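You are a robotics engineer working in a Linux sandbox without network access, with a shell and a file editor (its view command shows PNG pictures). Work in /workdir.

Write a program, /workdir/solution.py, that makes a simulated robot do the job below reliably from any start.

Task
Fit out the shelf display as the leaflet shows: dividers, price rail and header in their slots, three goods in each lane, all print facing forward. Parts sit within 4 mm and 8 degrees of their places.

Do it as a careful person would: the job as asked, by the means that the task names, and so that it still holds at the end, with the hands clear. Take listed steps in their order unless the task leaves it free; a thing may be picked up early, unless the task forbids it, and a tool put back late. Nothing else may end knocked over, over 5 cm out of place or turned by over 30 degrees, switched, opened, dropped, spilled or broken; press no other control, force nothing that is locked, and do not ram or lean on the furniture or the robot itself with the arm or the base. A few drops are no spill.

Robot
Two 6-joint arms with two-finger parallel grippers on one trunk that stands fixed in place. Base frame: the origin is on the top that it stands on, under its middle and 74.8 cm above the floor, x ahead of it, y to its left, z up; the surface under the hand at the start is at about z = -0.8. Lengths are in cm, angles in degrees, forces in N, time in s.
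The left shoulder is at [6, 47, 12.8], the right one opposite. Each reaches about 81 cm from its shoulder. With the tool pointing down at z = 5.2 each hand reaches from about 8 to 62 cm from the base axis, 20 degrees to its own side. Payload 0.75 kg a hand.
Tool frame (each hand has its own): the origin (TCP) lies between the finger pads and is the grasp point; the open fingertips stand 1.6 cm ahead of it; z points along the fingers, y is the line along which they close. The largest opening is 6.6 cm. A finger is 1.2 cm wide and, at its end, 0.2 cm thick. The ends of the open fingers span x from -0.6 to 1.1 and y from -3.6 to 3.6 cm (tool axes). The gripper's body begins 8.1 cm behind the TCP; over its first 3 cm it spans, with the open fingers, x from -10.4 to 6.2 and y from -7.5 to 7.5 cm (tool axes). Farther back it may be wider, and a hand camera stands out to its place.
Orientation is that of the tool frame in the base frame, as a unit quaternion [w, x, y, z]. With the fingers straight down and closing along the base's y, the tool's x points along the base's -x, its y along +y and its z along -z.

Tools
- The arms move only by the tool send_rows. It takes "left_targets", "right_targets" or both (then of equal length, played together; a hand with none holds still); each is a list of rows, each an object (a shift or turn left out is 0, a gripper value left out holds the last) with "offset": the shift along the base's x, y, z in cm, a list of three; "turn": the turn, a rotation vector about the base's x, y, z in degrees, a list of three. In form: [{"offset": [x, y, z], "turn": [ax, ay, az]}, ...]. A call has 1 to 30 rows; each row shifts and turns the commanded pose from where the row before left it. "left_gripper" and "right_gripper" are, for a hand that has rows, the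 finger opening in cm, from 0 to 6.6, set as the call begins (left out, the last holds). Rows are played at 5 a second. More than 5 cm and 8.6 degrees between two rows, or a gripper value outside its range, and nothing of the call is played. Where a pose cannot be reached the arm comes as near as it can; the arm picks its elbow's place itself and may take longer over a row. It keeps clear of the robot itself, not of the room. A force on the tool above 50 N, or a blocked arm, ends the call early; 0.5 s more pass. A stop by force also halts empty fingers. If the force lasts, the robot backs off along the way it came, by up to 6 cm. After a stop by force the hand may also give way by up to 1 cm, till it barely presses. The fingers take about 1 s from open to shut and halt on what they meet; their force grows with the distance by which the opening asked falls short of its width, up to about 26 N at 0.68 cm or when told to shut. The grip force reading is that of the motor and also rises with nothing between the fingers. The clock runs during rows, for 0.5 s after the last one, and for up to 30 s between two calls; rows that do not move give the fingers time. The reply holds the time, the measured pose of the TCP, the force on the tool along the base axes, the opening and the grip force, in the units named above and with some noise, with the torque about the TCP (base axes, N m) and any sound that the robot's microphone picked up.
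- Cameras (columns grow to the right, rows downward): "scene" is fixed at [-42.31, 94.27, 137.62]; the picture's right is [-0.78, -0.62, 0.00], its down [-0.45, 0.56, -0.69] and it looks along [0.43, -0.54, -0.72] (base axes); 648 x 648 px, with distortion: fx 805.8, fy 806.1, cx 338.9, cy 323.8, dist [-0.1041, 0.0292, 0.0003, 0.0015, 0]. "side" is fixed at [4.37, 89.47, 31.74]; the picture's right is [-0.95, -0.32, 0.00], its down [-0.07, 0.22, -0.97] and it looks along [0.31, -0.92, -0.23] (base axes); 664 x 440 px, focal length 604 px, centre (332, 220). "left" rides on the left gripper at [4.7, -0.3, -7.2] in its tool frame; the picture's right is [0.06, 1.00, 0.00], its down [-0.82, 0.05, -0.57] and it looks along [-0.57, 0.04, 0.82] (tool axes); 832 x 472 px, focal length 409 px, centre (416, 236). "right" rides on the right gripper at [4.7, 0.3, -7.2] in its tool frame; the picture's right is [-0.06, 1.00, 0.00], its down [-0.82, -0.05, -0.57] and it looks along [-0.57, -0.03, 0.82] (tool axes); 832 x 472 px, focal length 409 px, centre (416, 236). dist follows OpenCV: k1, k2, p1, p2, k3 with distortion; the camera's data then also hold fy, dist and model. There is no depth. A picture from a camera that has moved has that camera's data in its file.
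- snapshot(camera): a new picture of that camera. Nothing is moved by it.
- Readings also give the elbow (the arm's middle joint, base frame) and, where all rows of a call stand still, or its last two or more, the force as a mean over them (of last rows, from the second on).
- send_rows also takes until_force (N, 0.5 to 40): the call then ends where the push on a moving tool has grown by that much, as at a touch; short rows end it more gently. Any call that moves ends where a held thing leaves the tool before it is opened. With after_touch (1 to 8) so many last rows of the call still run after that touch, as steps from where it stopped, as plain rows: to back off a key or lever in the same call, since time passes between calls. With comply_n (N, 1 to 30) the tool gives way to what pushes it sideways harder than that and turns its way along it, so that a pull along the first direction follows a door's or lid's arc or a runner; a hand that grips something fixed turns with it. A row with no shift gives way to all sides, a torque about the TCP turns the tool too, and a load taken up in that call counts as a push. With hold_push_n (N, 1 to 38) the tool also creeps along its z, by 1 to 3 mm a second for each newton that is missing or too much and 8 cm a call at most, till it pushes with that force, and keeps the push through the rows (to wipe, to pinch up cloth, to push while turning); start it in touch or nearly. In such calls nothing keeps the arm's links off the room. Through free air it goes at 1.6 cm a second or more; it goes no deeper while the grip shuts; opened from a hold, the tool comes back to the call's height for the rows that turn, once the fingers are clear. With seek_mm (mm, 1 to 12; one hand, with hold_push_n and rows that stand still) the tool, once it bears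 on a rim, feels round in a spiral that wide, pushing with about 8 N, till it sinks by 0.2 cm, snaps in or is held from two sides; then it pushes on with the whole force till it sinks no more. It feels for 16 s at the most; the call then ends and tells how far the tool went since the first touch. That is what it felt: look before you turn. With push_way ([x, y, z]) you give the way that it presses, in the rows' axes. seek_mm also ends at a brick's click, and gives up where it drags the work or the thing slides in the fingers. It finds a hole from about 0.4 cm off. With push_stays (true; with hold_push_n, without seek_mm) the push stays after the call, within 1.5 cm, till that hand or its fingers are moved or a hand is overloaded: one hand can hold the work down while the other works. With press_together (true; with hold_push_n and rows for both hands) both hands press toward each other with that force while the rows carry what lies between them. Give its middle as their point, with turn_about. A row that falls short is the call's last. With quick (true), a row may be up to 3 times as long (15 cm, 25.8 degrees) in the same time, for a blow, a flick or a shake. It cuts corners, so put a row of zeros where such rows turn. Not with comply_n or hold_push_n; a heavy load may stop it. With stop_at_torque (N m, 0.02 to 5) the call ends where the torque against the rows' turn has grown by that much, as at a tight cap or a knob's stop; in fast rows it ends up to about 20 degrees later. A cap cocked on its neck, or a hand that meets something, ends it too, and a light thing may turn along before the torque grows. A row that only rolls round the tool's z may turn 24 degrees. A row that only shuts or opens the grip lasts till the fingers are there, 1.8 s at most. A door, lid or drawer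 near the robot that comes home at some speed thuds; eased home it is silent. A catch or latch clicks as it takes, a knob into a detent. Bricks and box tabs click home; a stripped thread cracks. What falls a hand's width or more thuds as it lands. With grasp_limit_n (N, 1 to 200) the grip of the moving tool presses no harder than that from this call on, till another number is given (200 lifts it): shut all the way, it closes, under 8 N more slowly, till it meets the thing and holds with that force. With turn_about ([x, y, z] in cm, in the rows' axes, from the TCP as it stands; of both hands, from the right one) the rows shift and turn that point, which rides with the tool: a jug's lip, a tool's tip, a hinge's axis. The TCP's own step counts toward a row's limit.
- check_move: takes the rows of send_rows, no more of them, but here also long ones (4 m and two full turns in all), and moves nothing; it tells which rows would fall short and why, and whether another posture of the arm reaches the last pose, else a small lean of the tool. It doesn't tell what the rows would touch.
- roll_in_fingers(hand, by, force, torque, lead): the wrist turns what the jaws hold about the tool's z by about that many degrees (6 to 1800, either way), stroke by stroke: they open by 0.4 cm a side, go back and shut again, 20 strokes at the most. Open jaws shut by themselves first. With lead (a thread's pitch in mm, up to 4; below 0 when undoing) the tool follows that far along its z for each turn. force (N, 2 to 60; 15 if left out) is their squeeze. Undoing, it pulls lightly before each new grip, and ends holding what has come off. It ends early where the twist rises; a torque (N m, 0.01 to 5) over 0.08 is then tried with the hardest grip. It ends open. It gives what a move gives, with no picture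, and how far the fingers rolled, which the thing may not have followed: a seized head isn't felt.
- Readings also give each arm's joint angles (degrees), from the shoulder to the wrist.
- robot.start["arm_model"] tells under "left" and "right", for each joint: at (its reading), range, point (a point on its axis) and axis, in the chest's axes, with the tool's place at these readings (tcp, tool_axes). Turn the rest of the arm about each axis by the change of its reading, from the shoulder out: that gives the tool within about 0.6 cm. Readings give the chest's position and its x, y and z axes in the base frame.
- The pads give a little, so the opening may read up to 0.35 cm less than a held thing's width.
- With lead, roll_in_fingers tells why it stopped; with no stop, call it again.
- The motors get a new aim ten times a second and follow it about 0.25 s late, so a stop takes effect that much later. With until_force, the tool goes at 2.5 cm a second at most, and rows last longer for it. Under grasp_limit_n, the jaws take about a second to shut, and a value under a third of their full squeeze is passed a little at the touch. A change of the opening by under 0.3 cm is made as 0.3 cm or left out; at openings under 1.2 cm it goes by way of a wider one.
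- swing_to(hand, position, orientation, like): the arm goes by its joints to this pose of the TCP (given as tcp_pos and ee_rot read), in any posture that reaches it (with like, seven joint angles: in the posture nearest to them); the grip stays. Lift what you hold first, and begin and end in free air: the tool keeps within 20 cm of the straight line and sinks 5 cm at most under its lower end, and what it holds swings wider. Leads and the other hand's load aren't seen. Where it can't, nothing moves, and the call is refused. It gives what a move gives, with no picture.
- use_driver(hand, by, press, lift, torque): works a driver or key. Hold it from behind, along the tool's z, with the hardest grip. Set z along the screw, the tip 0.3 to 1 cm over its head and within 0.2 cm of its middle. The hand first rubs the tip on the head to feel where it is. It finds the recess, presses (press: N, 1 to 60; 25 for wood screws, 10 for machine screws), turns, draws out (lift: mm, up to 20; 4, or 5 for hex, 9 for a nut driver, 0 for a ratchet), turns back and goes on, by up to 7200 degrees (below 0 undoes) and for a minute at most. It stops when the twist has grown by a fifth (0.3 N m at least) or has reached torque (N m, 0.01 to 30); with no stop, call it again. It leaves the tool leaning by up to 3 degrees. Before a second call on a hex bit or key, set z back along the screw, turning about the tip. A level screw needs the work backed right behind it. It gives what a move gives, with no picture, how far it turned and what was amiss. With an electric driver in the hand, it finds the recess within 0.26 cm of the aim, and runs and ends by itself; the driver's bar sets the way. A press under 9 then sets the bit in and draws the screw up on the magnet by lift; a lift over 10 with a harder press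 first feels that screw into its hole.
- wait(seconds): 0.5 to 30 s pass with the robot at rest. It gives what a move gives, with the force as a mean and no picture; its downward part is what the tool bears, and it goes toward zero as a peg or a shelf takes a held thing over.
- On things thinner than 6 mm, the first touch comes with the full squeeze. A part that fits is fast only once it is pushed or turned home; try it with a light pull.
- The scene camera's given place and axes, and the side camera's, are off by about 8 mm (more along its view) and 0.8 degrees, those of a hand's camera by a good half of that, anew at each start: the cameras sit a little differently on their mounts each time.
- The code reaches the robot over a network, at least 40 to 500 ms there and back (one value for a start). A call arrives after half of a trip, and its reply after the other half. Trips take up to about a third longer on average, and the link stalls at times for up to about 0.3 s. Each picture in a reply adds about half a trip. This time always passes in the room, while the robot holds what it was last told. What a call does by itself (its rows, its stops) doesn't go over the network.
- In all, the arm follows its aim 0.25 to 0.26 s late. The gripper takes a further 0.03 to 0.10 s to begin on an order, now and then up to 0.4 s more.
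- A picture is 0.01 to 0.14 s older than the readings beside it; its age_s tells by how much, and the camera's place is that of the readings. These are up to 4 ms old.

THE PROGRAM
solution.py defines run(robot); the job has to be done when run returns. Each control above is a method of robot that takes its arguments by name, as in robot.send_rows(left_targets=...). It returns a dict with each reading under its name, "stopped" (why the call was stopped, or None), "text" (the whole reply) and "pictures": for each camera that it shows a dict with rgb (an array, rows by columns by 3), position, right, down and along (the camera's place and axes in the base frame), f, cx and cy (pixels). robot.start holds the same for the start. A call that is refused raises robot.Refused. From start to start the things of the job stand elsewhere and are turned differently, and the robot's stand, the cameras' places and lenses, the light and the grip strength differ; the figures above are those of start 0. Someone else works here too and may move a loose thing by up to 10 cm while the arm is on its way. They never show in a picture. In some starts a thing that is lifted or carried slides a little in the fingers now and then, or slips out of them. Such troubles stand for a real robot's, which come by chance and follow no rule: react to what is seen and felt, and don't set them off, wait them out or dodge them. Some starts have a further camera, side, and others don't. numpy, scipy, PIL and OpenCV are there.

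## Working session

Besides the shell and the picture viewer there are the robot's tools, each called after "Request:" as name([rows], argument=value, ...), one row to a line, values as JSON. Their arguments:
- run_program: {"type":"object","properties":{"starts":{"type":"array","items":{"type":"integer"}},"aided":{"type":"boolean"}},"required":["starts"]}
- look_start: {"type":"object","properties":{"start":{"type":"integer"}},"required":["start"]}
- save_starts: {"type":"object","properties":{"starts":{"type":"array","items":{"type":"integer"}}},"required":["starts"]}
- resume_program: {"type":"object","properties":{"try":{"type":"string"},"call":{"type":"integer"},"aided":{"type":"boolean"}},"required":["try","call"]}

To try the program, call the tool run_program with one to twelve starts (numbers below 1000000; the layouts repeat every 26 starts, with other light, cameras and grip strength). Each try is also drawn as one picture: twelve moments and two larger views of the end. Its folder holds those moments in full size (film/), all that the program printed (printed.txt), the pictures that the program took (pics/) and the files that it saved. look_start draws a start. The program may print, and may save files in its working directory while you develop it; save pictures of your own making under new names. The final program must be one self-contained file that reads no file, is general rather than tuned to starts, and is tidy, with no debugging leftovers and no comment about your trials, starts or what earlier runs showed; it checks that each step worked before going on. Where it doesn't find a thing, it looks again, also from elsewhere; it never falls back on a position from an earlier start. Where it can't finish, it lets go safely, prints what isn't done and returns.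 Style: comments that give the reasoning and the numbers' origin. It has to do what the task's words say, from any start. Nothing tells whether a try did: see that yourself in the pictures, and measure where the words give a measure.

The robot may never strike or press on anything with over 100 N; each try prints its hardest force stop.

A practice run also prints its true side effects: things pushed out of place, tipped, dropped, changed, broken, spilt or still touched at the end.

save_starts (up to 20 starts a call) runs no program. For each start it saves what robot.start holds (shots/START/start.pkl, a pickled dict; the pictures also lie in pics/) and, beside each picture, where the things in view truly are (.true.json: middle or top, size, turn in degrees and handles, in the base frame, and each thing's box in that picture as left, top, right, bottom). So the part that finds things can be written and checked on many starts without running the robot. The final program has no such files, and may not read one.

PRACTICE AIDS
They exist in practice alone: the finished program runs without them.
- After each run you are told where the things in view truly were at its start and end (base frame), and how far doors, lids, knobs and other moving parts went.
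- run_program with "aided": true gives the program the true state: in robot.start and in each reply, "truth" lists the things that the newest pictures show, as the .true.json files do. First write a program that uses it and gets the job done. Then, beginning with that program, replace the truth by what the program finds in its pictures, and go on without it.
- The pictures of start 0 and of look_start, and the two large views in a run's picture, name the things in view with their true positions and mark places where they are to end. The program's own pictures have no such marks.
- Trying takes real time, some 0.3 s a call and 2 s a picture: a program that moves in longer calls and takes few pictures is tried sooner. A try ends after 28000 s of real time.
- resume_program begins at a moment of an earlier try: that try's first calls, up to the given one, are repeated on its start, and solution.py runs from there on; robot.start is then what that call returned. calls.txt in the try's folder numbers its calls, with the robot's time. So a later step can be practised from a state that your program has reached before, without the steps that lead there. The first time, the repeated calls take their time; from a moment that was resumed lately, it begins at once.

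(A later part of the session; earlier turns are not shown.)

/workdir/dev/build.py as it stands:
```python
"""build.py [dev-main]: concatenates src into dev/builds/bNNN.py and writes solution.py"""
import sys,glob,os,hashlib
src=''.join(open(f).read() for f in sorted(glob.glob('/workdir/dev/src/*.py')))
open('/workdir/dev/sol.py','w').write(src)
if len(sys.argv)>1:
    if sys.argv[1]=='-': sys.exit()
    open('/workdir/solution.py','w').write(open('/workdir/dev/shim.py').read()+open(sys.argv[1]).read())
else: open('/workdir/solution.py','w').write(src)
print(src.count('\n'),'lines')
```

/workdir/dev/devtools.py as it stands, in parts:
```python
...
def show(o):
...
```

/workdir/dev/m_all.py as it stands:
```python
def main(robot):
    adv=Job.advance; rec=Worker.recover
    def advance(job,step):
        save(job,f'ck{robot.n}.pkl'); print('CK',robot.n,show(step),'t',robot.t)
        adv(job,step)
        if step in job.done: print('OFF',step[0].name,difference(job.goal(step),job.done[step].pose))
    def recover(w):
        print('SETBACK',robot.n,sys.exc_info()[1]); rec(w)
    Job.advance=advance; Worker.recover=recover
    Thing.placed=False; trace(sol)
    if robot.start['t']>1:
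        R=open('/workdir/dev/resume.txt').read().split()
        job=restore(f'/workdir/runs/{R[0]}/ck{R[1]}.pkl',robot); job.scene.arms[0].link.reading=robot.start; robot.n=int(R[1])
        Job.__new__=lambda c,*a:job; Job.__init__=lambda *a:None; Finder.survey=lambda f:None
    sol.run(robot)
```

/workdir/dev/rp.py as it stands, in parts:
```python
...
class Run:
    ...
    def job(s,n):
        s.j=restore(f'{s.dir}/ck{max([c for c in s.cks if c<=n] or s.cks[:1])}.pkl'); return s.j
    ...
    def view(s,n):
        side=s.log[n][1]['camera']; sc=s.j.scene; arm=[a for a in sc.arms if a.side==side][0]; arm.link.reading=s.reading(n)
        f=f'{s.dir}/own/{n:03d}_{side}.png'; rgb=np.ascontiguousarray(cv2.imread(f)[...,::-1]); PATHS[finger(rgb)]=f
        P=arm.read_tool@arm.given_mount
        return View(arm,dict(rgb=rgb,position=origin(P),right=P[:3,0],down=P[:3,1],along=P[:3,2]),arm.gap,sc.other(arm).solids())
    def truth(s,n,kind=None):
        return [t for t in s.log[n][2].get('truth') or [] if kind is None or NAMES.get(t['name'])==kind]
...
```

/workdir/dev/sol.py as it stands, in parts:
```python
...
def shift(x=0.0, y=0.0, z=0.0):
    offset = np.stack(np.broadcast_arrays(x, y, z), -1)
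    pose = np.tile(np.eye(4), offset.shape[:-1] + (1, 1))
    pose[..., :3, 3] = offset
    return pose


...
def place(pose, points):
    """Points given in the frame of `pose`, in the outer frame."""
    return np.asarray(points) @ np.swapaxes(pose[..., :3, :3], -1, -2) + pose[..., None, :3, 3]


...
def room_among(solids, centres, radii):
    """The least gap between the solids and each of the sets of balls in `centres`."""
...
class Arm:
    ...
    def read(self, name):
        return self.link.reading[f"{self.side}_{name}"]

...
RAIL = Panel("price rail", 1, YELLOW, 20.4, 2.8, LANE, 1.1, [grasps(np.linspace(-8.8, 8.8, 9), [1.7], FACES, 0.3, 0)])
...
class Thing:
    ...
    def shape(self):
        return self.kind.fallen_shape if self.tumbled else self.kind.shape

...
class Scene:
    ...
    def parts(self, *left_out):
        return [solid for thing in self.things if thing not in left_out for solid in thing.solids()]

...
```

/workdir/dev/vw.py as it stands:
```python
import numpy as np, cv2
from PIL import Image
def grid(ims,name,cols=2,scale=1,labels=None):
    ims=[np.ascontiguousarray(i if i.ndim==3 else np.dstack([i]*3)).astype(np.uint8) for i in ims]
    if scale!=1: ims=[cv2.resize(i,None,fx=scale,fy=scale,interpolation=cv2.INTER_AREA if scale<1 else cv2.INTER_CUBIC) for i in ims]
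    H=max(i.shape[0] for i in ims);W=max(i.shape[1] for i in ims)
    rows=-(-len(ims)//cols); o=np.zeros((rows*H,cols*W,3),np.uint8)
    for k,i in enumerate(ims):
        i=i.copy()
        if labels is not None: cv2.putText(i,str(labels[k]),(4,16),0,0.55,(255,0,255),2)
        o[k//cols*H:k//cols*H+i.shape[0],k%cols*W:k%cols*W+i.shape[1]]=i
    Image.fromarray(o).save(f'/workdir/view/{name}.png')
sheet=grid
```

Request:
run_program(starts=[1,3,6,7,9,10,11,15,16,17], aided=true)

```text
start 1: the program ran to its end; ended at 534 s after 197 calls; force stops 0; side effects: none; picture: runs/045_start1/film.png
truly, at the start (base frame, cm): shelf divider middle [28.9, 31.4, 2.8], turned 1.0 degrees; shelf divider middle [28.9, 27.6, 2.8], turned 1.0 degrees; shelf divider middle [29.0, 23.8, 2.8], turned 1.0 degrees; shelf divider middle [29.0, 20.0, 2.8], turned 1.0 degrees; price rail middle [41.7, 25.9, 1.8], turned -89.0 degrees; header board middle [46.2, 26.0, 9.5], turned -89.0 degrees; dish soap bottle middle [31.2, -23.0, 6.2], turned -157.0 degrees; dish soap bottle middle [21.8, -47.0, 6.2], turned -27.0 degrees; dish soap bottle middle [46.4, -18.1, 6.2], turned 92.0 degrees; scouring powder can middle [22.4, 4.5, 5.1], turned 48.0 degrees; scouring powder can middle [34.0, -34.1, 5.1], turned -90.0 degrees; scouring powder can middle [53.4, -32.7, 5.1], turned 176.0 degrees; soap pad box middle [29.4, -42.0, 4.2], turned -173.0 degrees; soap pad box middle [17.4, -31.4, 4.2], turned -97.0 degrees; soap pad box middle [42.8, -41.6, 4.2], turned -166.0 degrees; leaflet middle [60.0, -5.8, 12.4], turned -89.0 degrees
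truly, at the end (base frame, cm): shelf divider middle [28.9, 31.4, 2.8], turned 1.0 degrees; shelf divider middle [28.9, 27.6, 2.8], turned 1.0 degrees; shelf divider middle [34.9, -6.3, 2.8], turned 1.0 degrees; shelf divider middle [35.0, -12.6, 2.8], turned 1.0 degrees; price rail middle [41.7, 25.9, 1.8], turned -89.0 degrees; header board middle [46.2, 26.0, 9.5], turned -89.0 degrees; dish soap bottle middle [31.2, -23.0, 6.2], turned -157.0 degrees; dish soap bottle middle [21.8, -47.0, 6.2], turned -27.0 degrees; dish soap bottle middle [46.4, -18.1, 6.2], turned 92.0 degrees; scouring powder can middle [22.4, 4.5, 5.1], turned 48.0 degrees; scouring powder can middle [34.0, -34.1, 5.1], turned -90.0 degrees; scouring powder can middle [53.4, -32.7, 5.1], turned 176.0 degrees; soap pad box middle [29.4, -42.0, 4.2], turned -173.0 degrees; soap pad box middle [17.4, -31.4, 4.2], turned -97.0 degrees; soap pad box middle [42.8, -41.6, 4.2], turned -166.0 degrees; leaflet middle [60.0, -5.8, 12.4], turned -89.0 degrees
RECOVERED 197

start 3: the program ran to its end; ended at 798 s after 316 calls; force stops 0; side effects: none; picture: runs/045_start3/film.png
truly, at the start (base frame, cm): shelf divider middle [25.9, 37.6, 3.5], turned 5.0 degrees; shelf divider middle [26.2, 33.5, 3.5], turned 5.0 degrees; shelf divider middle [26.6, 29.4, 3.5], turned 5.0 degrees; shelf divider middle [26.9, 25.2, 3.5], turned 5.0 degrees; price rail middle [38.9, 32.5, 2.3], turned -85.0 degrees; header board middle [43.8, 32.9, 10.8], turned -85.0 degrees; dish soap bottle middle [30.1, -39.7, 7.2], turned 22.0 degrees; dish soap bottle middle [18.6, -32.7, 7.2], turned 168.0 degrees; dish soap bottle middle [25.1, -23.5, 7.2], turned -139.0 degrees; scouring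 powder can middle [12.8, -2.8, 6.0], turned 63.0 degrees; scouring powder can middle [35.0, -18.1, 6.0], turned 138.0 degrees; scouring powder can middle [44.6, -17.6, 6.0], turned 58.0 degrees; soap pad box middle [43.4, -39.8, 5.0], turned -13.0 degrees; soap pad box middle [20.1, -14.4, 5.0], turned 56.0 degrees; soap pad box middle [52.7, -33.8, 5.0], turned -7.0 degrees; leaflet middle [59.5, 2.1, 12.9], turned -85.0 degrees
truly, at the end (base frame, cm): shelf divider middle [33.5, 13.2, 3.5], turned 5.0 degrees; shelf divider middle [35.1, -7.2, 3.5], turned 5.0 degrees; shelf divider middle [34.0, 6.4, 3.5], turned 5.0 degrees; shelf divider middle [34.5, -0.4, 3.5], turned 5.0 degrees; price rail middle [38.9, 32.6, 2.3], turned -85.0 degrees; header board middle [43.8, 32.9, 10.8], turned -85.0 degrees; dish soap bottle middle [30.1, -39.7, 7.2], turned 22.0 degrees; dish soap bottle middle [18.6, -32.7, 7.2], turned 168.0 degrees; dish soap bottle middle [25.1, -23.5, 7.2], turned -139.0 degrees; scouring powder can middle [12.8, -2.8, 6.0], turned 63.0 degrees; scouring powder can middle [35.0, -18.1, 6.0], turned 138.0 degrees; scouring powder can middle [44.6, -17.6, 6.0], turned 58.0 degrees; soap pad box middle [43.4, -39.8, 5.0], turned -13.0 degrees; soap pad box middle [20.1, -14.4, 5.0], turned 56.0 degrees; soap pad box middle [52.7, -33.8, 5.0], turned -7.0 degrees; leaflet middle [59.5, 2.1, 12.9], turned -85.0 degrees
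RECOVERED 316

start 6: the program ran to its end; ended at 371 s after 111 calls; force stops 0; side effects: none; picture: runs/045_start6/film.png
truly, at the start (base frame, cm): shelf divider middle [32.0, 27.0, 3.2], turned -5.0 degrees; shelf divider middle [31.6, 22.9, 3.2], turned -5.0 degrees; shelf divider middle [31.3, 18.8, 3.2], turned -5.0 degrees; shelf divider middle [30.9, 14.6, 3.2], turned -5.0 degrees; price rail middle [43.9, 19.8, 2.1], turned -95.0 degrees; header board middle [48.9, 19.4, 10.6], turned -95.0 degrees; dish soap bottle middle [31.7, -42.7, 6.9], turned -51.0 degrees; dish soap bottle middle [23.0, -37.9, 6.9], turned -161.0 degrees; dish soap bottle middle [27.7, -27.9, 6.9], turned 81.0 degrees; scouring powder can middle [18.2, -15.2, 5.8], turned 107.0 degrees; scouring powder can middle [30.2, -54.2, 5.8], turned -112.0 degrees; scouring powder can middle [36.3, -34.3, 5.8], turned -54.0 degrees; soap pad box middle [10.6, -27.8, 4.7], turned -88.0 degrees; soap pad box middle [17.3, -56.5, 4.7], turned 62.0 degrees; soap pad box middle [44.8, -52.3, 4.7], turned 11.0 degrees; leaflet middle [55.9, -16.4, 12.0], turned -90.0 degrees
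truly, at the end (base frame, cm): shelf divider middle [32.0, 27.0, 3.2], turned -5.0 degrees; shelf divider middle [31.6, 22.9, 3.2], turned -5.0 degrees; shelf divider middle [4.3, 14.9, 2.7], turned 155.0 degrees; shelf divider middle [30.9, 14.6, 3.2], turned -5.0 degrees; price rail middle [43.9, 19.8, 2.1], turned -95.0 degrees; header board middle [48.9, 19.4, 10.6], turned -95.0 degrees; dish soap bottle middle [31.7, -42.7, 6.9], turned -51.0 degrees; dish soap bottle middle [23.0, -37.9, 6.9], turned -161.0 degrees; dish soap bottle middle [27.7, -27.9, 6.9], turned 81.0 degrees; scouring powder can middle [18.2, -15.2, 5.8], turned 107.0 degrees; scouring powder can middle [30.2, -54.2, 5.8], turned -112.0 degrees; scouring powder can middle [36.3, -34.3, 5.8], turned -54.0 degrees; soap pad box middle [10.6, -27.8, 4.7], turned -88.0 degrees; soap pad box middle [17.3, -56.5, 4.7], turned 62.0 degrees; soap pad box middle [44.8, -52.3, 4.7], turned 11.0 degrees; leaflet middle [55.9, -16.4, 12.0], turned -90.0 degrees

start 7: the program ran to its end; ended at 513 s after 204 calls; force stops 0; side effects: none; picture: runs/045_start7/film.png
truly, at the start (base frame, cm): shelf divider middle [15.0, 32.3, 3.3], turned 14.0 degrees; shelf divider middle [15.9, 28.5, 3.3], turned 14.0 degrees; shelf divider middle [16.9, 24.7, 3.3], turned 14.0 degrees; shelf divider middle [17.8, 20.9, 3.3], turned 14.0 degrees; price rail middle [28.7, 29.7, 2.3], turned -76.0 degrees; header board middle [33.2, 30.9, 10.3], turned -76.0 degrees; dish soap bottle middle [19.8, -11.7, 6.8], turned 95.0 degrees; dish soap bottle middle [10.3, -19.9, 6.8], turned 14.0 degrees; dish soap bottle middle [38.7, -38.6, 6.8], turned 148.0 degrees; scouring powder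 can middle [53.9, -30.3, 5.8], turned -6.0 degrees; scouring powder can middle [43.2, -29.1, 5.8], turned 169.0 degrees; scouring powder can middle [18.0, -40.2, 5.8], turned -47.0 degrees; soap pad box middle [29.3, -20.6, 4.8], turned 177.0 degrees; soap pad box middle [43.0, -8.1, 4.8], turned 112.0 degrees; soap pad box middle [20.2, -23.9, 4.8], turned 96.0 degrees; red price ticket middle [16.4, 85.1, 2.6], turned -76.0 degrees
truly, at the end (base frame, cm): shelf divider middle [15.0, 32.3, 3.3], turned 14.0 degrees; shelf divider middle [31.2, -9.5, 3.3], turned 14.0 degrees; shelf divider middle [16.9, 24.7, 3.3], turned 14.0 degrees; shelf divider middle [29.6, -3.3, 3.3], turned 14.0 degrees; price rail middle [28.7, 29.7, 2.3], turned -76.0 degrees; header board middle [33.2, 30.9, 10.3], turned -76.0 degrees; dish soap bottle middle [19.8, -11.7, 6.8], turned 95.0 degrees; dish soap bottle middle [10.3, -19.9, 6.8], turned 14.0 degrees; dish soap bottle middle [38.7, -38.6, 6.8], turned 148.0 degrees; scouring powder can middle [53.9, -30.3, 5.8], turned -6.0 degrees; scouring powder can middle [43.2, -29.1, 5.8], turned 169.0 degrees; scouring powder can middle [18.0, -40.2, 5.8], turned -47.0 degrees; soap pad box middle [29.3, -20.6, 4.8], turned 177.0 degrees; soap pad box middle [43.0, -8.1, 4.8], turned 112.0 degrees; soap pad box middle [20.2, -23.9, 4.8], turned 96.0 degrees; leaflet middle [54.5, 2.1, 14.2], turned -76.0 degrees
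RECOVERED 204

start 9: the program ran to its end; ended at 755 s after 299 calls; force stops 0; side effects: none; picture: runs/045_start9/film.png
truly, at the start (base frame, cm): shelf divider middle [26.4, 34.6, 3.5], turned 3.0 degrees; shelf divider middle [26.6, 30.5, 3.5], turned 3.0 degrees; shelf divider middle [26.8, 26.5, 3.5], turned 3.0 degrees; shelf divider middle [27.0, 22.4, 3.5], turned 3.0 degrees; price rail middle [39.2, 29.2, 2.4], turned -87.0 degrees; header board middle [44.1, 29.5, 10.6], turned -87.0 degrees; dish soap bottle middle [28.3, -43.7, 7.1], turned -178.0 degrees; dish soap bottle middle [47.3, -31.7, 7.1], turned -159.0 degrees; dish soap bottle middle [17.7, -6.7, 7.1], turned 32.0 degrees; scouring powder can middle [21.2, -35.9, 6.0], turned -148.0 degrees; scouring powder can middle [39.6, -36.4, 6.0], turned -163.0 degrees; scouring powder can middle [44.7, -47.8, 6.0], turned -103.0 degrees; soap pad box middle [26.6, -23.8, 4.9], turned 74.0 degrees; soap pad box middle [34.5, -18.1, 4.9], turned 130.0 degrees; soap pad box middle [44.4, -22.4, 4.9], turned -145.0 degrees; leaflet middle [60.5, -3.8, 12.9], turned -88.0 degrees
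truly, at the end (base frame, cm): shelf divider middle [33.2, 9.9, 3.5], turned 3.0 degrees; shelf divider middle [34.4, -10.1, 3.5], turned 3.0 degrees; shelf divider middle [33.6, 3.2, 3.5], turned 3.0 degrees; shelf divider middle [34.0, -3.5, 3.5], turned 3.0 degrees; price rail middle [39.2, 29.2, 2.4], turned -87.0 degrees; header board middle [44.1, 29.5, 10.6], turned -87.0 degrees; dish soap bottle middle [28.3, -43.7, 7.1], turned -178.0 degrees; dish soap bottle middle [47.3, -31.7, 7.1], turned -159.0 degrees; dish soap bottle middle [17.7, -6.7, 7.1], turned 32.0 degrees; scouring powder can middle [21.2, -35.9, 6.0], turned -148.0 degrees; scouring powder can middle [39.6, -36.4, 6.0], turned -163.0 degrees; scouring powder can middle [44.7, -47.8, 6.0], turned -103.0 degrees; soap pad box middle [26.6, -23.8, 4.9], turned 74.0 degrees; soap pad box middle [34.5, -18.1, 4.9], turned 130.0 degrees; soap pad box middle [44.4, -22.4, 4.9], turned -145.0 degrees; leaflet middle [60.5, -3.8, 12.9], turned -88.0 degrees
RECOVERED 299

start 10: the program ran to its end; ended at 848 s after 336 calls; force stops 0; side effects: none; picture: runs/045_start10/film.png
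truly, at the start (base frame, cm): shelf divider middle [23.3, 33.5, 3.0], turned 9.0 degrees; shelf divider middle [23.9, 29.7, 3.0], turned 9.0 degrees; shelf divider middle [24.5, 26.0, 3.0], turned 9.0 degrees; shelf divider middle [25.0, 22.2, 3.0], turned 9.0 degrees; price rail middle [36.8, 29.7, 2.0], turned -81.0 degrees; header board middle [41.3, 30.4, 9.7], turned -81.0 degrees; dish soap bottle middle [44.6, -36.5, 6.4], turned 26.0 degrees; dish soap bottle middle [19.9, -9.2, 6.4], turned 48.0 degrees; dish soap bottle middle [33.7, -18.4, 6.4], turned -81.0 degrees; scouring powder can middle [11.1, 0.8, 5.3], turned 79.0 degrees; scouring powder can middle [21.9, -18.2, 5.3], turned -165.0 degrees; scouring powder can middle [48.9, -49.9, 5.3], turned -166.0 degrees; soap pad box middle [33.5, -37.0, 4.4], turned 20.0 degrees; soap pad box middle [54.3, -28.0, 4.4], turned -142.0 degrees; soap pad box middle [42.2, -20.4, 4.4], turned -20.0 degrees; leaflet middle [59.2, 0.8, 13.4], turned -81.0 degrees
truly, at the end (base frame, cm): shelf divider middle [32.5, 9.3, 3.0], turned 8.0 degrees; shelf divider middle [35.3, -9.3, 3.0], turned 9.0 degrees; shelf divider middle [33.4, 3.1, 3.0], turned 8.0 degrees; shelf divider middle [34.4, -3.2, 3.0], turned 9.0 degrees; price rail middle [26.3, -1.2, 2.0], turned -81.0 degrees; header board middle [41.3, 30.4, 9.7], turned -81.0 degrees; dish soap bottle middle [44.6, -36.5, 6.4], turned 26.0 degrees; dish soap bottle middle [19.8, -9.2, 6.4], turned 48.0 degrees; dish soap bottle middle [33.7, -18.4, 6.4], turned -81.0 degrees; scouring powder can middle [11.1, 0.8, 5.3], turned 79.0 degrees; scouring powder can middle [21.9, -18.2, 5.3], turned -165.0 degrees; scouring powder can middle [48.9, -49.9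, 5.3], turned -166.0 degrees; soap pad box middle [33.5, -37.0, 4.4], turned 20.0 degrees; soap pad box middle [54.3, -28.0, 4.4], turned -142.0 degrees; soap pad box middle [42.2, -20.4, 4.4], turned -20.0 degrees; leaflet middle [59.2, 0.8, 13.4], turned -81.0 degrees
RECOVERED 336

start 11: the program ran to its end; ended at 952 s after 414 calls; force stops 0; side effects: none; picture: runs/045_start11/film.png
truly, at the start (base frame, cm): shelf divider middle [19.5, 36.3, 3.4], turned 12.0 degrees; shelf divider middle [20.4, 32.4, 3.4], turned 12.0 degrees; shelf divider middle [21.2, 28.4, 3.4], turned 12.0 degrees; shelf divider middle [22.0, 24.5, 3.4], turned 12.0 degrees; price rail middle [33.1, 33.0, 2.3], turned -78.0 degrees; header board middle [37.8, 34.0, 10.5], turned -78.0 degrees; dish soap bottle middle [34.9, -39.6, 7.0], turned 18.0 degrees; dish soap bottle middle [40.4, -46.0, 7.0], turned -93.0 degrees; dish soap bottle middle [45.3, -25.2, 7.0], turned 33.0 degrees; scouring powder can middle [7.4, -10.9, 5.9], turned 97.0 degrees; scouring powder can middle [24.4, -29.5, 5.9], turned -159.0 degrees; scouring powder can middle [42.7, -13.2, 5.9], turned 38.0 degrees; soap pad box middle [17.8, -3.3, 4.9], turned -151.0 degrees; soap pad box middle [23.2, -19.9, 4.9], turned -97.0 degrees; soap pad box middle [59.9, -28.3, 4.9], turned 124.0 degrees; leaflet middle [56.4, 5.0, 12.8], turned -79.0 degrees
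truly, at the end (base frame, cm): shelf divider middle [30.2, 12.7, 3.4], turned 12.0 degrees; shelf divider middle [31.4, 6.7, 3.4], turned 12.0 degrees; shelf divider middle [34.3, -6.5, 3.4], turned 12.0 degrees; shelf divider middle [33.0, -0.3, 3.4], turned 12.0 degrees; price rail middle [24.2, 1.5, 2.3], turned -78.0 degrees; header board middle [37.8, 34.1, 10.5], turned -78.0 degrees; dish soap bottle middle [34.9, -39.6, 7.0], turned 18.0 degrees; dish soap bottle middle [40.4, -46.0, 7.0], turned -93.0 degrees; dish soap bottle middle [45.3, -25.2, 7.0], turned 33.0 degrees; scouring powder can middle [7.4, -10.9, 5.9], turned 97.0 degrees; scouring powder can middle [24.4, -29.5, 5.9], turned -159.0 degrees; scouring powder can middle [42.7, -13.2, 5.9], turned 38.0 degrees; soap pad box middle [17.8, -3.3, 4.9], turned -151.0 degrees; soap pad box middle [23.2, -19.9, 4.9], turned -97.0 degrees; soap pad box middle [59.9, -28.3, 4.9], turned 124.0 degrees; leaflet middle [56.8, 4.9, 12.8], turned -79.0 degrees
RECOVERED 414

start 15: the program ran to its end; ended at 840 s after 374 calls; force stops 0; side effects: none; picture: runs/045_start15/film.png
truly, at the start (base frame, cm): shelf divider middle [23.8, 36.7, 2.9], turned 9.0 degrees; shelf divider middle [24.5, 32.5, 2.9], turned 9.0 degrees; shelf divider middle [25.1, 28.2, 2.9], turned 9.0 degrees; shelf divider middle [25.8, 24.0, 2.9], turned 9.0 degrees; price rail middle [37.1, 32.3, 1.7], turned -81.0 degrees; header board middle [42.2, 33.0, 10.5], turned -81.0 degrees; dish soap bottle middle [44.4, -16.6, 6.7], turned 12.0 degrees; dish soap bottle middle [9.9, -32.2, 6.7], turned 37.0 degrees; dish soap bottle middle [12.9, -5.8, 6.7], turned 171.0 degrees; scouring powder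 can middle [50.9, -31.9, 5.5], turned 166.0 degrees; scouring powder can middle [37.3, -43.7, 5.5], turned -138.0 degrees; scouring powder can middle [35.9, -18.8, 5.5], turned -64.0 degrees; soap pad box middle [36.1, -29.7, 4.5], turned -93.0 degrees; soap pad box middle [57.5, -42.8, 4.5], turned -164.0 degrees; soap pad box middle [14.9, -16.8, 4.5], turned 131.0 degrees; leaflet middle [58.3, 2.0, 12.0], turned -82.0 degrees
truly, at the end (base frame, cm): shelf divider middle [33.0, 13.0, 2.9], turned -171.0 degrees; shelf divider middle [34.1, 6.0, 2.9], turned 9.0 degrees; shelf divider middle [36.4, -7.9, 2.9], turned 9.0 degrees; shelf divider middle [35.2, -0.9, 2.9], turned 9.0 degrees; price rail middle [37.1, 32.3, 1.7], turned -81.0 degrees; header board middle [42.2, 33.0, 10.5], turned -81.0 degrees; dish soap bottle middle [44.4, -16.6, 6.7], turned 12.0 degrees; dish soap bottle middle [9.9, -32.2, 6.7], turned 37.0 degrees; dish soap bottle middle [12.9, -5.8, 6.7], turned 171.0 degrees; scouring powder can middle [50.9, -31.9, 5.5], turned 166.0 degrees; scouring powder can middle [37.3, -43.7, 5.5], turned -138.0 degrees; scouring powder can middle [35.9, -18.8, 5.5], turned -64.0 degrees; soap pad box middle [36.1, -29.7, 4.5], turned -93.0 degrees; soap pad box middle [57.5, -42.8, 4.5], turned -164.0 degrees; soap pad box middle [14.9, -16.8, 4.5], turned 131.0 degrees; leaflet middle [58.3, 2.0, 12.0], turned -82.0 degrees
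RECOVERED 374

start 16: the program ran to its end; ended at 942 s after 387 calls; force stops 0; side effects: none; picture: runs/045_start16/film.png
truly, at the start (base frame, cm): shelf divider middle [23.1, 36.3, 2.8], turned 10.0 degrees; shelf divider middle [23.7, 32.5, 2.8], turned 10.0 degrees; shelf divider middle [24.4, 28.7, 2.8], turned 10.0 degrees; shelf divider middle [25.1, 24.9, 2.8], turned 10.0 degrees; price rail middle [36.6, 32.8, 1.7], turned -80.0 degrees; header board middle [41.1, 33.6, 9.6], turned -80.0 degrees; dish soap bottle middle [16.8, 2.8, 6.2], turned -61.0 degrees; dish soap bottle middle [13.2, -10.6, 6.2], turned -2.0 degrees; dish soap bottle middle [42.3, -13.7, 6.2], turned 94.0 degrees; scouring powder can middle [20.9, -39.8, 5.2], turned 144.0 degrees; scouring powder can middle [38.7, -35.9, 5.2], turned 150.0 degrees; scouring powder can middle [60.5, -25.9, 5.2], turned -25.0 degrees; soap pad box middle [31.2, -18.3, 4.2], turned -64.0 degrees; soap pad box middle [45.3, -20.7, 4.2], turned 98.0 degrees; soap pad box middle [21.3, -7.4, 4.2], turned -30.0 degrees; leaflet middle [59.8, 4.5, 13.7], turned -80.0 degrees
truly, at the end (base frame, cm): shelf divider middle [32.9, 12.4, 2.8], turned 10.0 degrees; shelf divider middle [36.3, -6.4, 2.8], turned 10.0 degrees; shelf divider middle [34.0, 6.4, 2.8], turned 10.0 degrees; shelf divider middle [35.2, -0.1, 2.8], turned 10.0 degrees; price rail middle [26.9, 1.7, 1.7], turned -80.0 degrees; header board middle [41.1, 33.6, 9.6], turned -80.0 degrees; dish soap bottle middle [16.8, 2.8, 6.2], turned -61.0 degrees; dish soap bottle middle [13.2, -10.6, 6.2], turned -2.0 degrees; dish soap bottle middle [42.3, -13.7, 6.2], turned 94.0 degrees; scouring powder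 can middle [20.9, -39.8, 5.2], turned 144.0 degrees; scouring powder can middle [38.7, -35.9, 5.2], turned 150.0 degrees; scouring powder can middle [60.5, -25.9, 5.2], turned -25.0 degrees; soap pad box middle [31.2, -18.3, 4.2], turned -64.0 degrees; soap pad box middle [45.3, -20.7, 4.2], turned 98.0 degrees; soap pad box middle [14.7, 12.3, 4.2], turned -45.0 degrees; leaflet middle [59.9, 4.5, 13.7], turned -80.0 degrees
RECOVERED 387

start 17: the program ran to its end; ended at 894 s after 394 calls; force stops 0; side effects: none; picture: runs/045_start17/film.png
truly, at the start (base frame, cm): shelf divider middle [34.6, 23.2, 3.2], turned -13.0 degrees; shelf divider middle [33.7, 19.5, 3.2], turned -13.0 degrees; shelf divider middle [32.9, 15.7, 3.2], turned -13.0 degrees; shelf divider middle [32.0, 12.0, 3.2], turned -13.0 degrees; price rail middle [45.7, 14.7, 2.2], turned -103.0 degrees; header board middle [50.2, 13.7, 10.0], turned -103.0 degrees; dish soap bottle middle [17.5, -14.2, 6.7], turned 96.0 degrees; dish soap bottle middle [27.1, -32.8, 6.7], turned -134.0 degrees; dish soap bottle middle [-2.1, -18.2, 6.7], turned -157.0 degrees; scouring powder can middle [17.9, -22.4, 5.6], turned 163.0 degrees; scouring powder can middle [12.3, -58.7, 5.6], turned 131.0 degrees; scouring powder can middle [-4.6, -28.3, 5.6], turned 60.0 degrees; soap pad box middle [20.3, 0.2, 4.6], turned 67.0 degrees; soap pad box middle [47.0, -41.2, 4.6], turned -75.0 degrees; soap pad box middle [38.5, -58.3, 4.6], turned 85.0 degrees; leaflet middle [57.5, -16.2, 13.0], turned -103.0 degrees
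truly, at the end (base frame, cm): shelf divider middle [31.4, -14.9, 3.2], turned -13.0 degrees; shelf divider middle [34.2, -2.9, 3.2], turned -13.0 degrees; shelf divider middle [32.8, -8.8, 3.2], turned -13.0 degrees; shelf divider middle [30.0, -21.1, 3.2], turned -13.0 degrees; price rail middle [24.5, -10.1, 2.2], turned -103.0 degrees; header board middle [50.2, 13.7, 10.0], turned -103.0 degrees; dish soap bottle middle [17.5, -14.2, 6.7], turned 96.0 degrees; dish soap bottle middle [27.1, -32.8, 6.7], turned -134.0 degrees; dish soap bottle middle [-2.1, -18.2, 6.7], turned -157.0 degrees; scouring powder can middle [17.9, -22.4, 5.6], turned 163.0 degrees; scouring powder can middle [12.3, -58.7, 5.6], turned 131.0 degrees; scouring powder can middle [-4.6, -28.3, 5.6], turned 60.0 degrees; soap pad box middle [20.3, 0.2, 4.6], turned 67.0 degrees; soap pad box middle [47.0, -41.2, 4.6], turned -75.0 degrees; soap pad box middle [38.5, -58.3, 4.6], turned 85.0 degrees; leaflet middle [57.5, -16.2, 13.0], turned -103.0 degrees
RECOVERED 394
```

```bash
cd /workdir/runs; cat > ../dev/pd.sh <<'E'
for d in /workdir/runs/$1*; do echo == $(basename $d); sed -n '/^DROP/,$p' $d/out.txt | grep -E "SETBACK|Stopped|Error| (pick|hand_over|insert|set_down) " | grep -v "dev drop" | sed -E 's/ -> None.*//; s/ +/ /g; s/(hand_over|insert|set_down) .*/\1/; s/\[(left|right),<[^>]*>,/\1 w/' | cut -c1-110 | head -${2:-14} | tr '\n' ';'; echo; done
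E
bash ../dev/pd.sh 045
```

```text
== 045_start1
 138-156 pick divider<24.40 1.10 0.84 h100.7 l89.6> left w4.738,1.391]; 156-169 hand_over; 169-192 insert;
== 045_start10
 281-295 pick price rail<23.30 -1.56 -0.17 h12.5 l86.6> left w1.904,2.000]; 295-309 hand_over; 309-331 insert;
== 045_start11
 283-297 pick price rail<42.87 15.02 0.08 h10.2 l95.8> left w2.019,1.000] -> !! Setback('the left arm stopped:;SETBACK 297 the left arm stopped: stopped in row 5 (left hand): the held thing left the tool; the commanded po; 313-327 pick price rail<42.57 14.50 0.04 h14.7 l94.0> left w2.019,2.000] -> !! Setback('the left arm stopped:;SETBACK 327 the left arm stopped: stopped in row 6 (left hand): the held thing left the tool; the commanded po; 345-360 pick price rail<43.06 14.46 0.09 h13.7 l93.6> left w2.019,2.000]; 360-382 hand_over; 382-409 insert;
== 045_start15
 290-304 pick divider<27.57 33.03 0.96 h-76.3 l89.7> left w5.371,0.000]; 304-320 hand_over; 320-336 hand_over; 336-368 insert;
== 045_start16
 299-309 pick price rail<42.73 20.19 1.02 h24.8 l98.6> left w1.943,1.000] -> !! Setback('the left arm stopped:;SETBACK 309 the left arm stopped: stopped in row 9 (left hand): the held thing left the tool; the commanded po; 326-340 pick price rail<41.50 17.65 0.29 h32.2 l93.0> left w1.943,2.000]; 340-353 hand_over; 353-378 insert;
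== 045_start17
 336-355 pick price rail<41.82 9.69 -0.15 h165.7 l89.9> left w1.923,1.000]; 355-370 hand_over; 370-389 insert;
== 045_start3
 245-258 pick divider<32.75 16.53 1.46 h94.0 l106.8> left w2.076,1.000]; 258-275 hand_over; 275-291 hand_over; 291-311 insert;
== 045_start6
SETBACK 81 a divider is not where it was;SETBACK 96 there is no way to get a divider to its place;SETBACK 97 no camera gets a view of a divider;SETBACK 98 no camera gets a view of a divider;SETBACK 99 no camera gets a view of a divider;SETBACK 100 no camera gets a view of a divider;SETBACK 101 no camera gets a view of a divider;SETBACK 102 no camera gets a view of a divider;SETBACK 103 no camera gets a view of a divider;SETBACK 104 no camera gets a view of a divider;SETBACK 105 no camera gets a view of a divider;SETBACK 106 no camera gets a view of a divider;Stopped, as no camera gets a view of a divider. Not in place: 4 x divider, 1 x price rail, 3 x box, 3 x bottle;
== 045_start7
 148-161 pick divider<28.95 -1.49 1.45 h103.5 l89.7> left w4.929,0.391]; 161-176 hand_over; 176-199 insert;
== 045_start9
 238-252 pick divider<32.49 9.16 1.78 h94.4 l91.2> right w2.026,2.000]; 252-266 hand_over; 266-293 insert;
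```

```bash
cd /workdir/dev; cat > p6.py <<'E'
from rp import *
ims=[];labs=[]
for run,a,b in (('045_start11',283,298),('045_start11',313,328),('045_start11',345,357),('045_start16',299,310)):
    R=Run(run); j=R.job(a); t=[t for t in j.scene.things if t.kind is RAIL]
    print(run,[ (n,R.log[n][2].get('left_finger_gap'),R.log[n][2].get('left_grasp_force'),round(R.log[n][2]['left_tcp_pos'][2],2),R.log[n][2]['left_force'][2]) for n in range(b-6,b) if 'left_tcp_pos' in R.log[n][2]])
    ns=[n for n in range(a-2,b) if R.log[n][0]=='snapshot']
    for n in (ns[0],ns[1]):
        v=R.view(n); ims.append(v.rgb[:400,116:716]); labs.append(f'{run[4:]} {n}')
    print([(x['centre'],x['tilt'],x['foot_top_z']) for x in R.truth(ns[0],'price rail')])
R=Run('045_start6'); R.job(90)
print([(x['centre'],x['tilt'],x['foot_top_z']) for n in range(85,96) if R.log[n][0]=='snapshot' for x in R.truth(n,'divider') if x['centre'][0]<10][:1])
sheet(ims,'a',4,.66,labs)
E
python3 p6.py
```

```text
045_start11 [(292, 3.71, 0.1, 2.08, 1.5), (293, 3.71, 0.1, 1.99, 0.5), (294, 3.67, 0.0, 1.38, 4.8), (295, 1.96, 9.4, 1.37, 9.0), (296, 1.94, 12.7, 5.36, -2.3), (297, 0.0, 2.5, 10.9, -2.4)]
[([42.1, 14.9, 0.0], 90, [-0.2, 0.1])]
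045_start11 [(322, 3.71, 0.0, 2.44, -1.9), (323, 3.71, 0.1, 2.11, 1.0), (324, 3.78, 1.6, 1.59, 6.2), (325, 1.94, 12.0, 1.61, 4.7), (326, 1.94, 12.0, 5.36, -3.1), (327, 0.0, 17.9, 11.11, -2.1)]
[([41.8, 14.2, 0.0], 90, [-0.2, 0.1])]
045_start11 [(351, 2.84, 0.1, 2.54, 0.1), (352, 2.84, 0.1, 1.99, 2.2), (353, 2.81, 0.1, 1.84, 5.5), (354, 1.94, 12.9, 1.6, 3.9), (355, 1.94, 12.8, 5.42, -2.0), (356, 1.94, 12.4, 22.48, -3.6)]
[([42.2, 14.2, 0.0], 90, [-0.2, 0.1])]
045_start16 [(304, 3.59, 0.1, 3.97, 0.9), (305, 3.59, 0.1, 3.34, 2.0), (306, 3.59, 0.0, 2.29, 1.5), (307, 1.89, 10.4, 2.13, 1.2), (308, 1.89, 9.9, 6.42, -2.4), (309, 0.0, 10.6, 17.67, 1.0)]
[([41.4, 20.1, 1.1], 90, [0.9, 1.2])]
[([4.3, 14.9, 2.7], 180, [-0.4, 5.9])]
```

View /workdir/view/a.png

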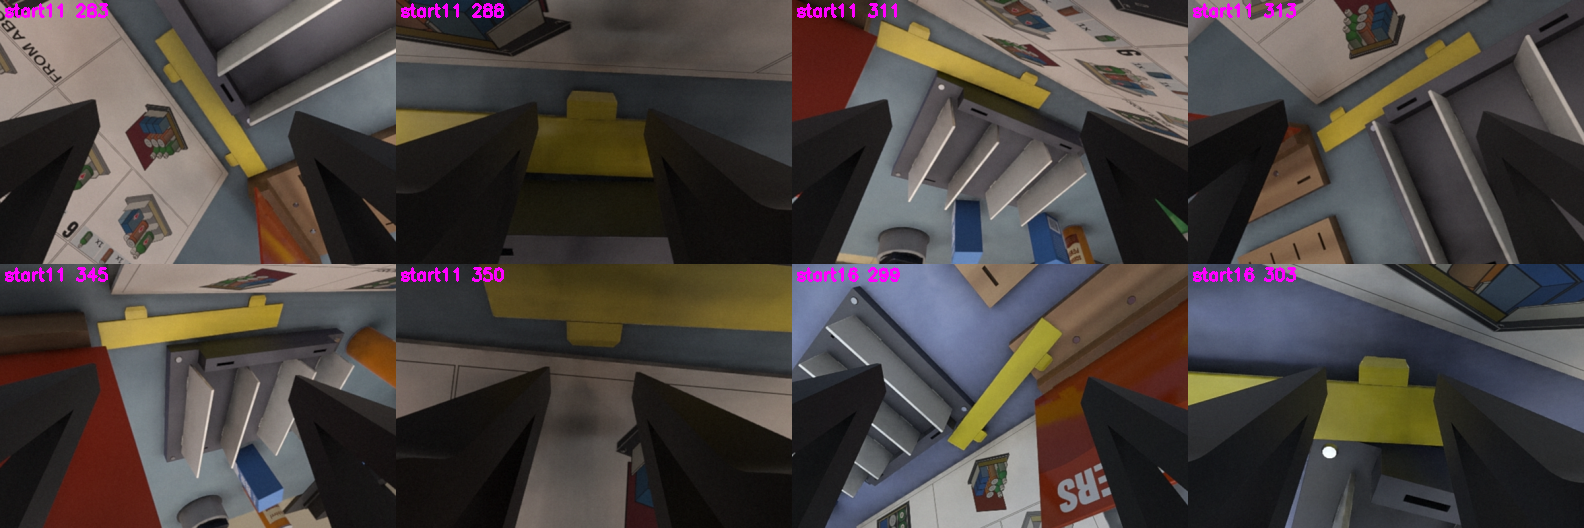

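```bash
cd /workdir/dev; cat > p7.py <<'E'
from rp import *
for run,ks in (('045_start11',(283,313,345)),('045_start16',(299,326)),('045_start17',(336,)),('044_start5',(284,))):
    R=Run(run); txt=open(R.dir+'/out.txt').read()
    for k in ks:
        j=R.job(k); sc=j.scene; t=[t for t in sc.things if t.kind is RAIL][0]
        pts=place(shift(z=np.arange(0,20,2.))@t.pose,t.kind.shape.edges[:,:3]*t.scale)
        print(run,k,show(t),room_among(sc.parts(t),pts,0),room_among(sc.fittings[-1:],pts,0).min().round(1))
E
python3 p7.py
```

```text
045_start11 283 price rail<42.92 15.10 -0.10 h-169.6 l85.7> [ 0.18 -0.06 -0.06 -0.06 -0.06 -0.07 -0.07 -0.07 -0.07 -0.08] 0.6
045_start11 313 price rail<42.60 14.55 -0.08 h14.9 l85.5> [ 0.23 -0.11 -0.12 -0.12 -0.12 -0.12 -0.13 -0.13 -0.13 -0.13] 0.7
045_start11 345 price rail<43.11 14.45 -0.10 h14.5 l87.6> [ 0.24 -0.1  -0.1  -0.09 -0.09 -0.09 -0.09 -0.09 -0.08 -0.08] 0.2
045_start16 299 price rail<42.71 20.17 0.91 h-155.0 l88.2> [1.65 1.64 1.63 1.63 1.62 1.61 1.6  1.6  1.59 1.58] 2.1
045_start16 326 price rail<41.45 17.66 0.37 h31.6 l91.4> [1.58 1.58 1.57 1.56 1.56 1.55 1.54 1.53 1.53 1.52] 0.7
045_start17 336 price rail<41.81 9.71 -0.04 h-13.3 l89.4> [3. 3. 3. 3. 3. 3. 3. 3. 3. 3.] 3.0
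044_start5 284 price rail<45.71 10.96 2.84 h-173.1 l132.9> [0.37 0.35 0.34 0.33 0.31 0.3  0.29 0.28 0.26 0.26] 0.0
```

```bash
cd /workdir/dev; echo "short header" > pdrop.txt; python3 build.py m_pdrop.py; cp -r src src_v045; cat m_drop.py
```

```text
2436 lines
import re as _re
exec(open('/workdir/dev/m_all.py').read().replace('def main(','def main0('))
def main(robot):
    rng=np.random.default_rng(int(_re.findall(r'start(\d+)',os.getcwd())[0])+int(robot.start['t'])); send=Arm.send; st={'n':0}
    def send2(arm,aims,gap=None,**o):
        if arm.load is not None and arm.load.kind in GOODS and len(aims)>8 and gap is None and not arm.load.fallen and st['n']<3 and robot.start['t']<1:
            d=origin(aims[-1])-origin(aims[0])
            if rng.uniform()<(norm(d[:2])+(.6 if d[2]<0 else .15)*abs(d[2]))/75:
                k=rng.integers(2,len(aims)-4); st['n']+=1
                send(arm,aims[:k]); send(arm,aims[k:k+2],6.6); print('DROP',robot.n,show(arm.load),show(inverse(JOB[0].scene.bench)@arm.load.pose))
                send(arm,[arm.aim],0); raise Setback('dev drop')
        send(arm,aims,gap,**o)
    Arm.send=send2
    JOB=[]; init=Job.__init__
    def init2(j,r): init(j,r); JOB.append(j)
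    Job.__init__=init2
    main0(robot)
```

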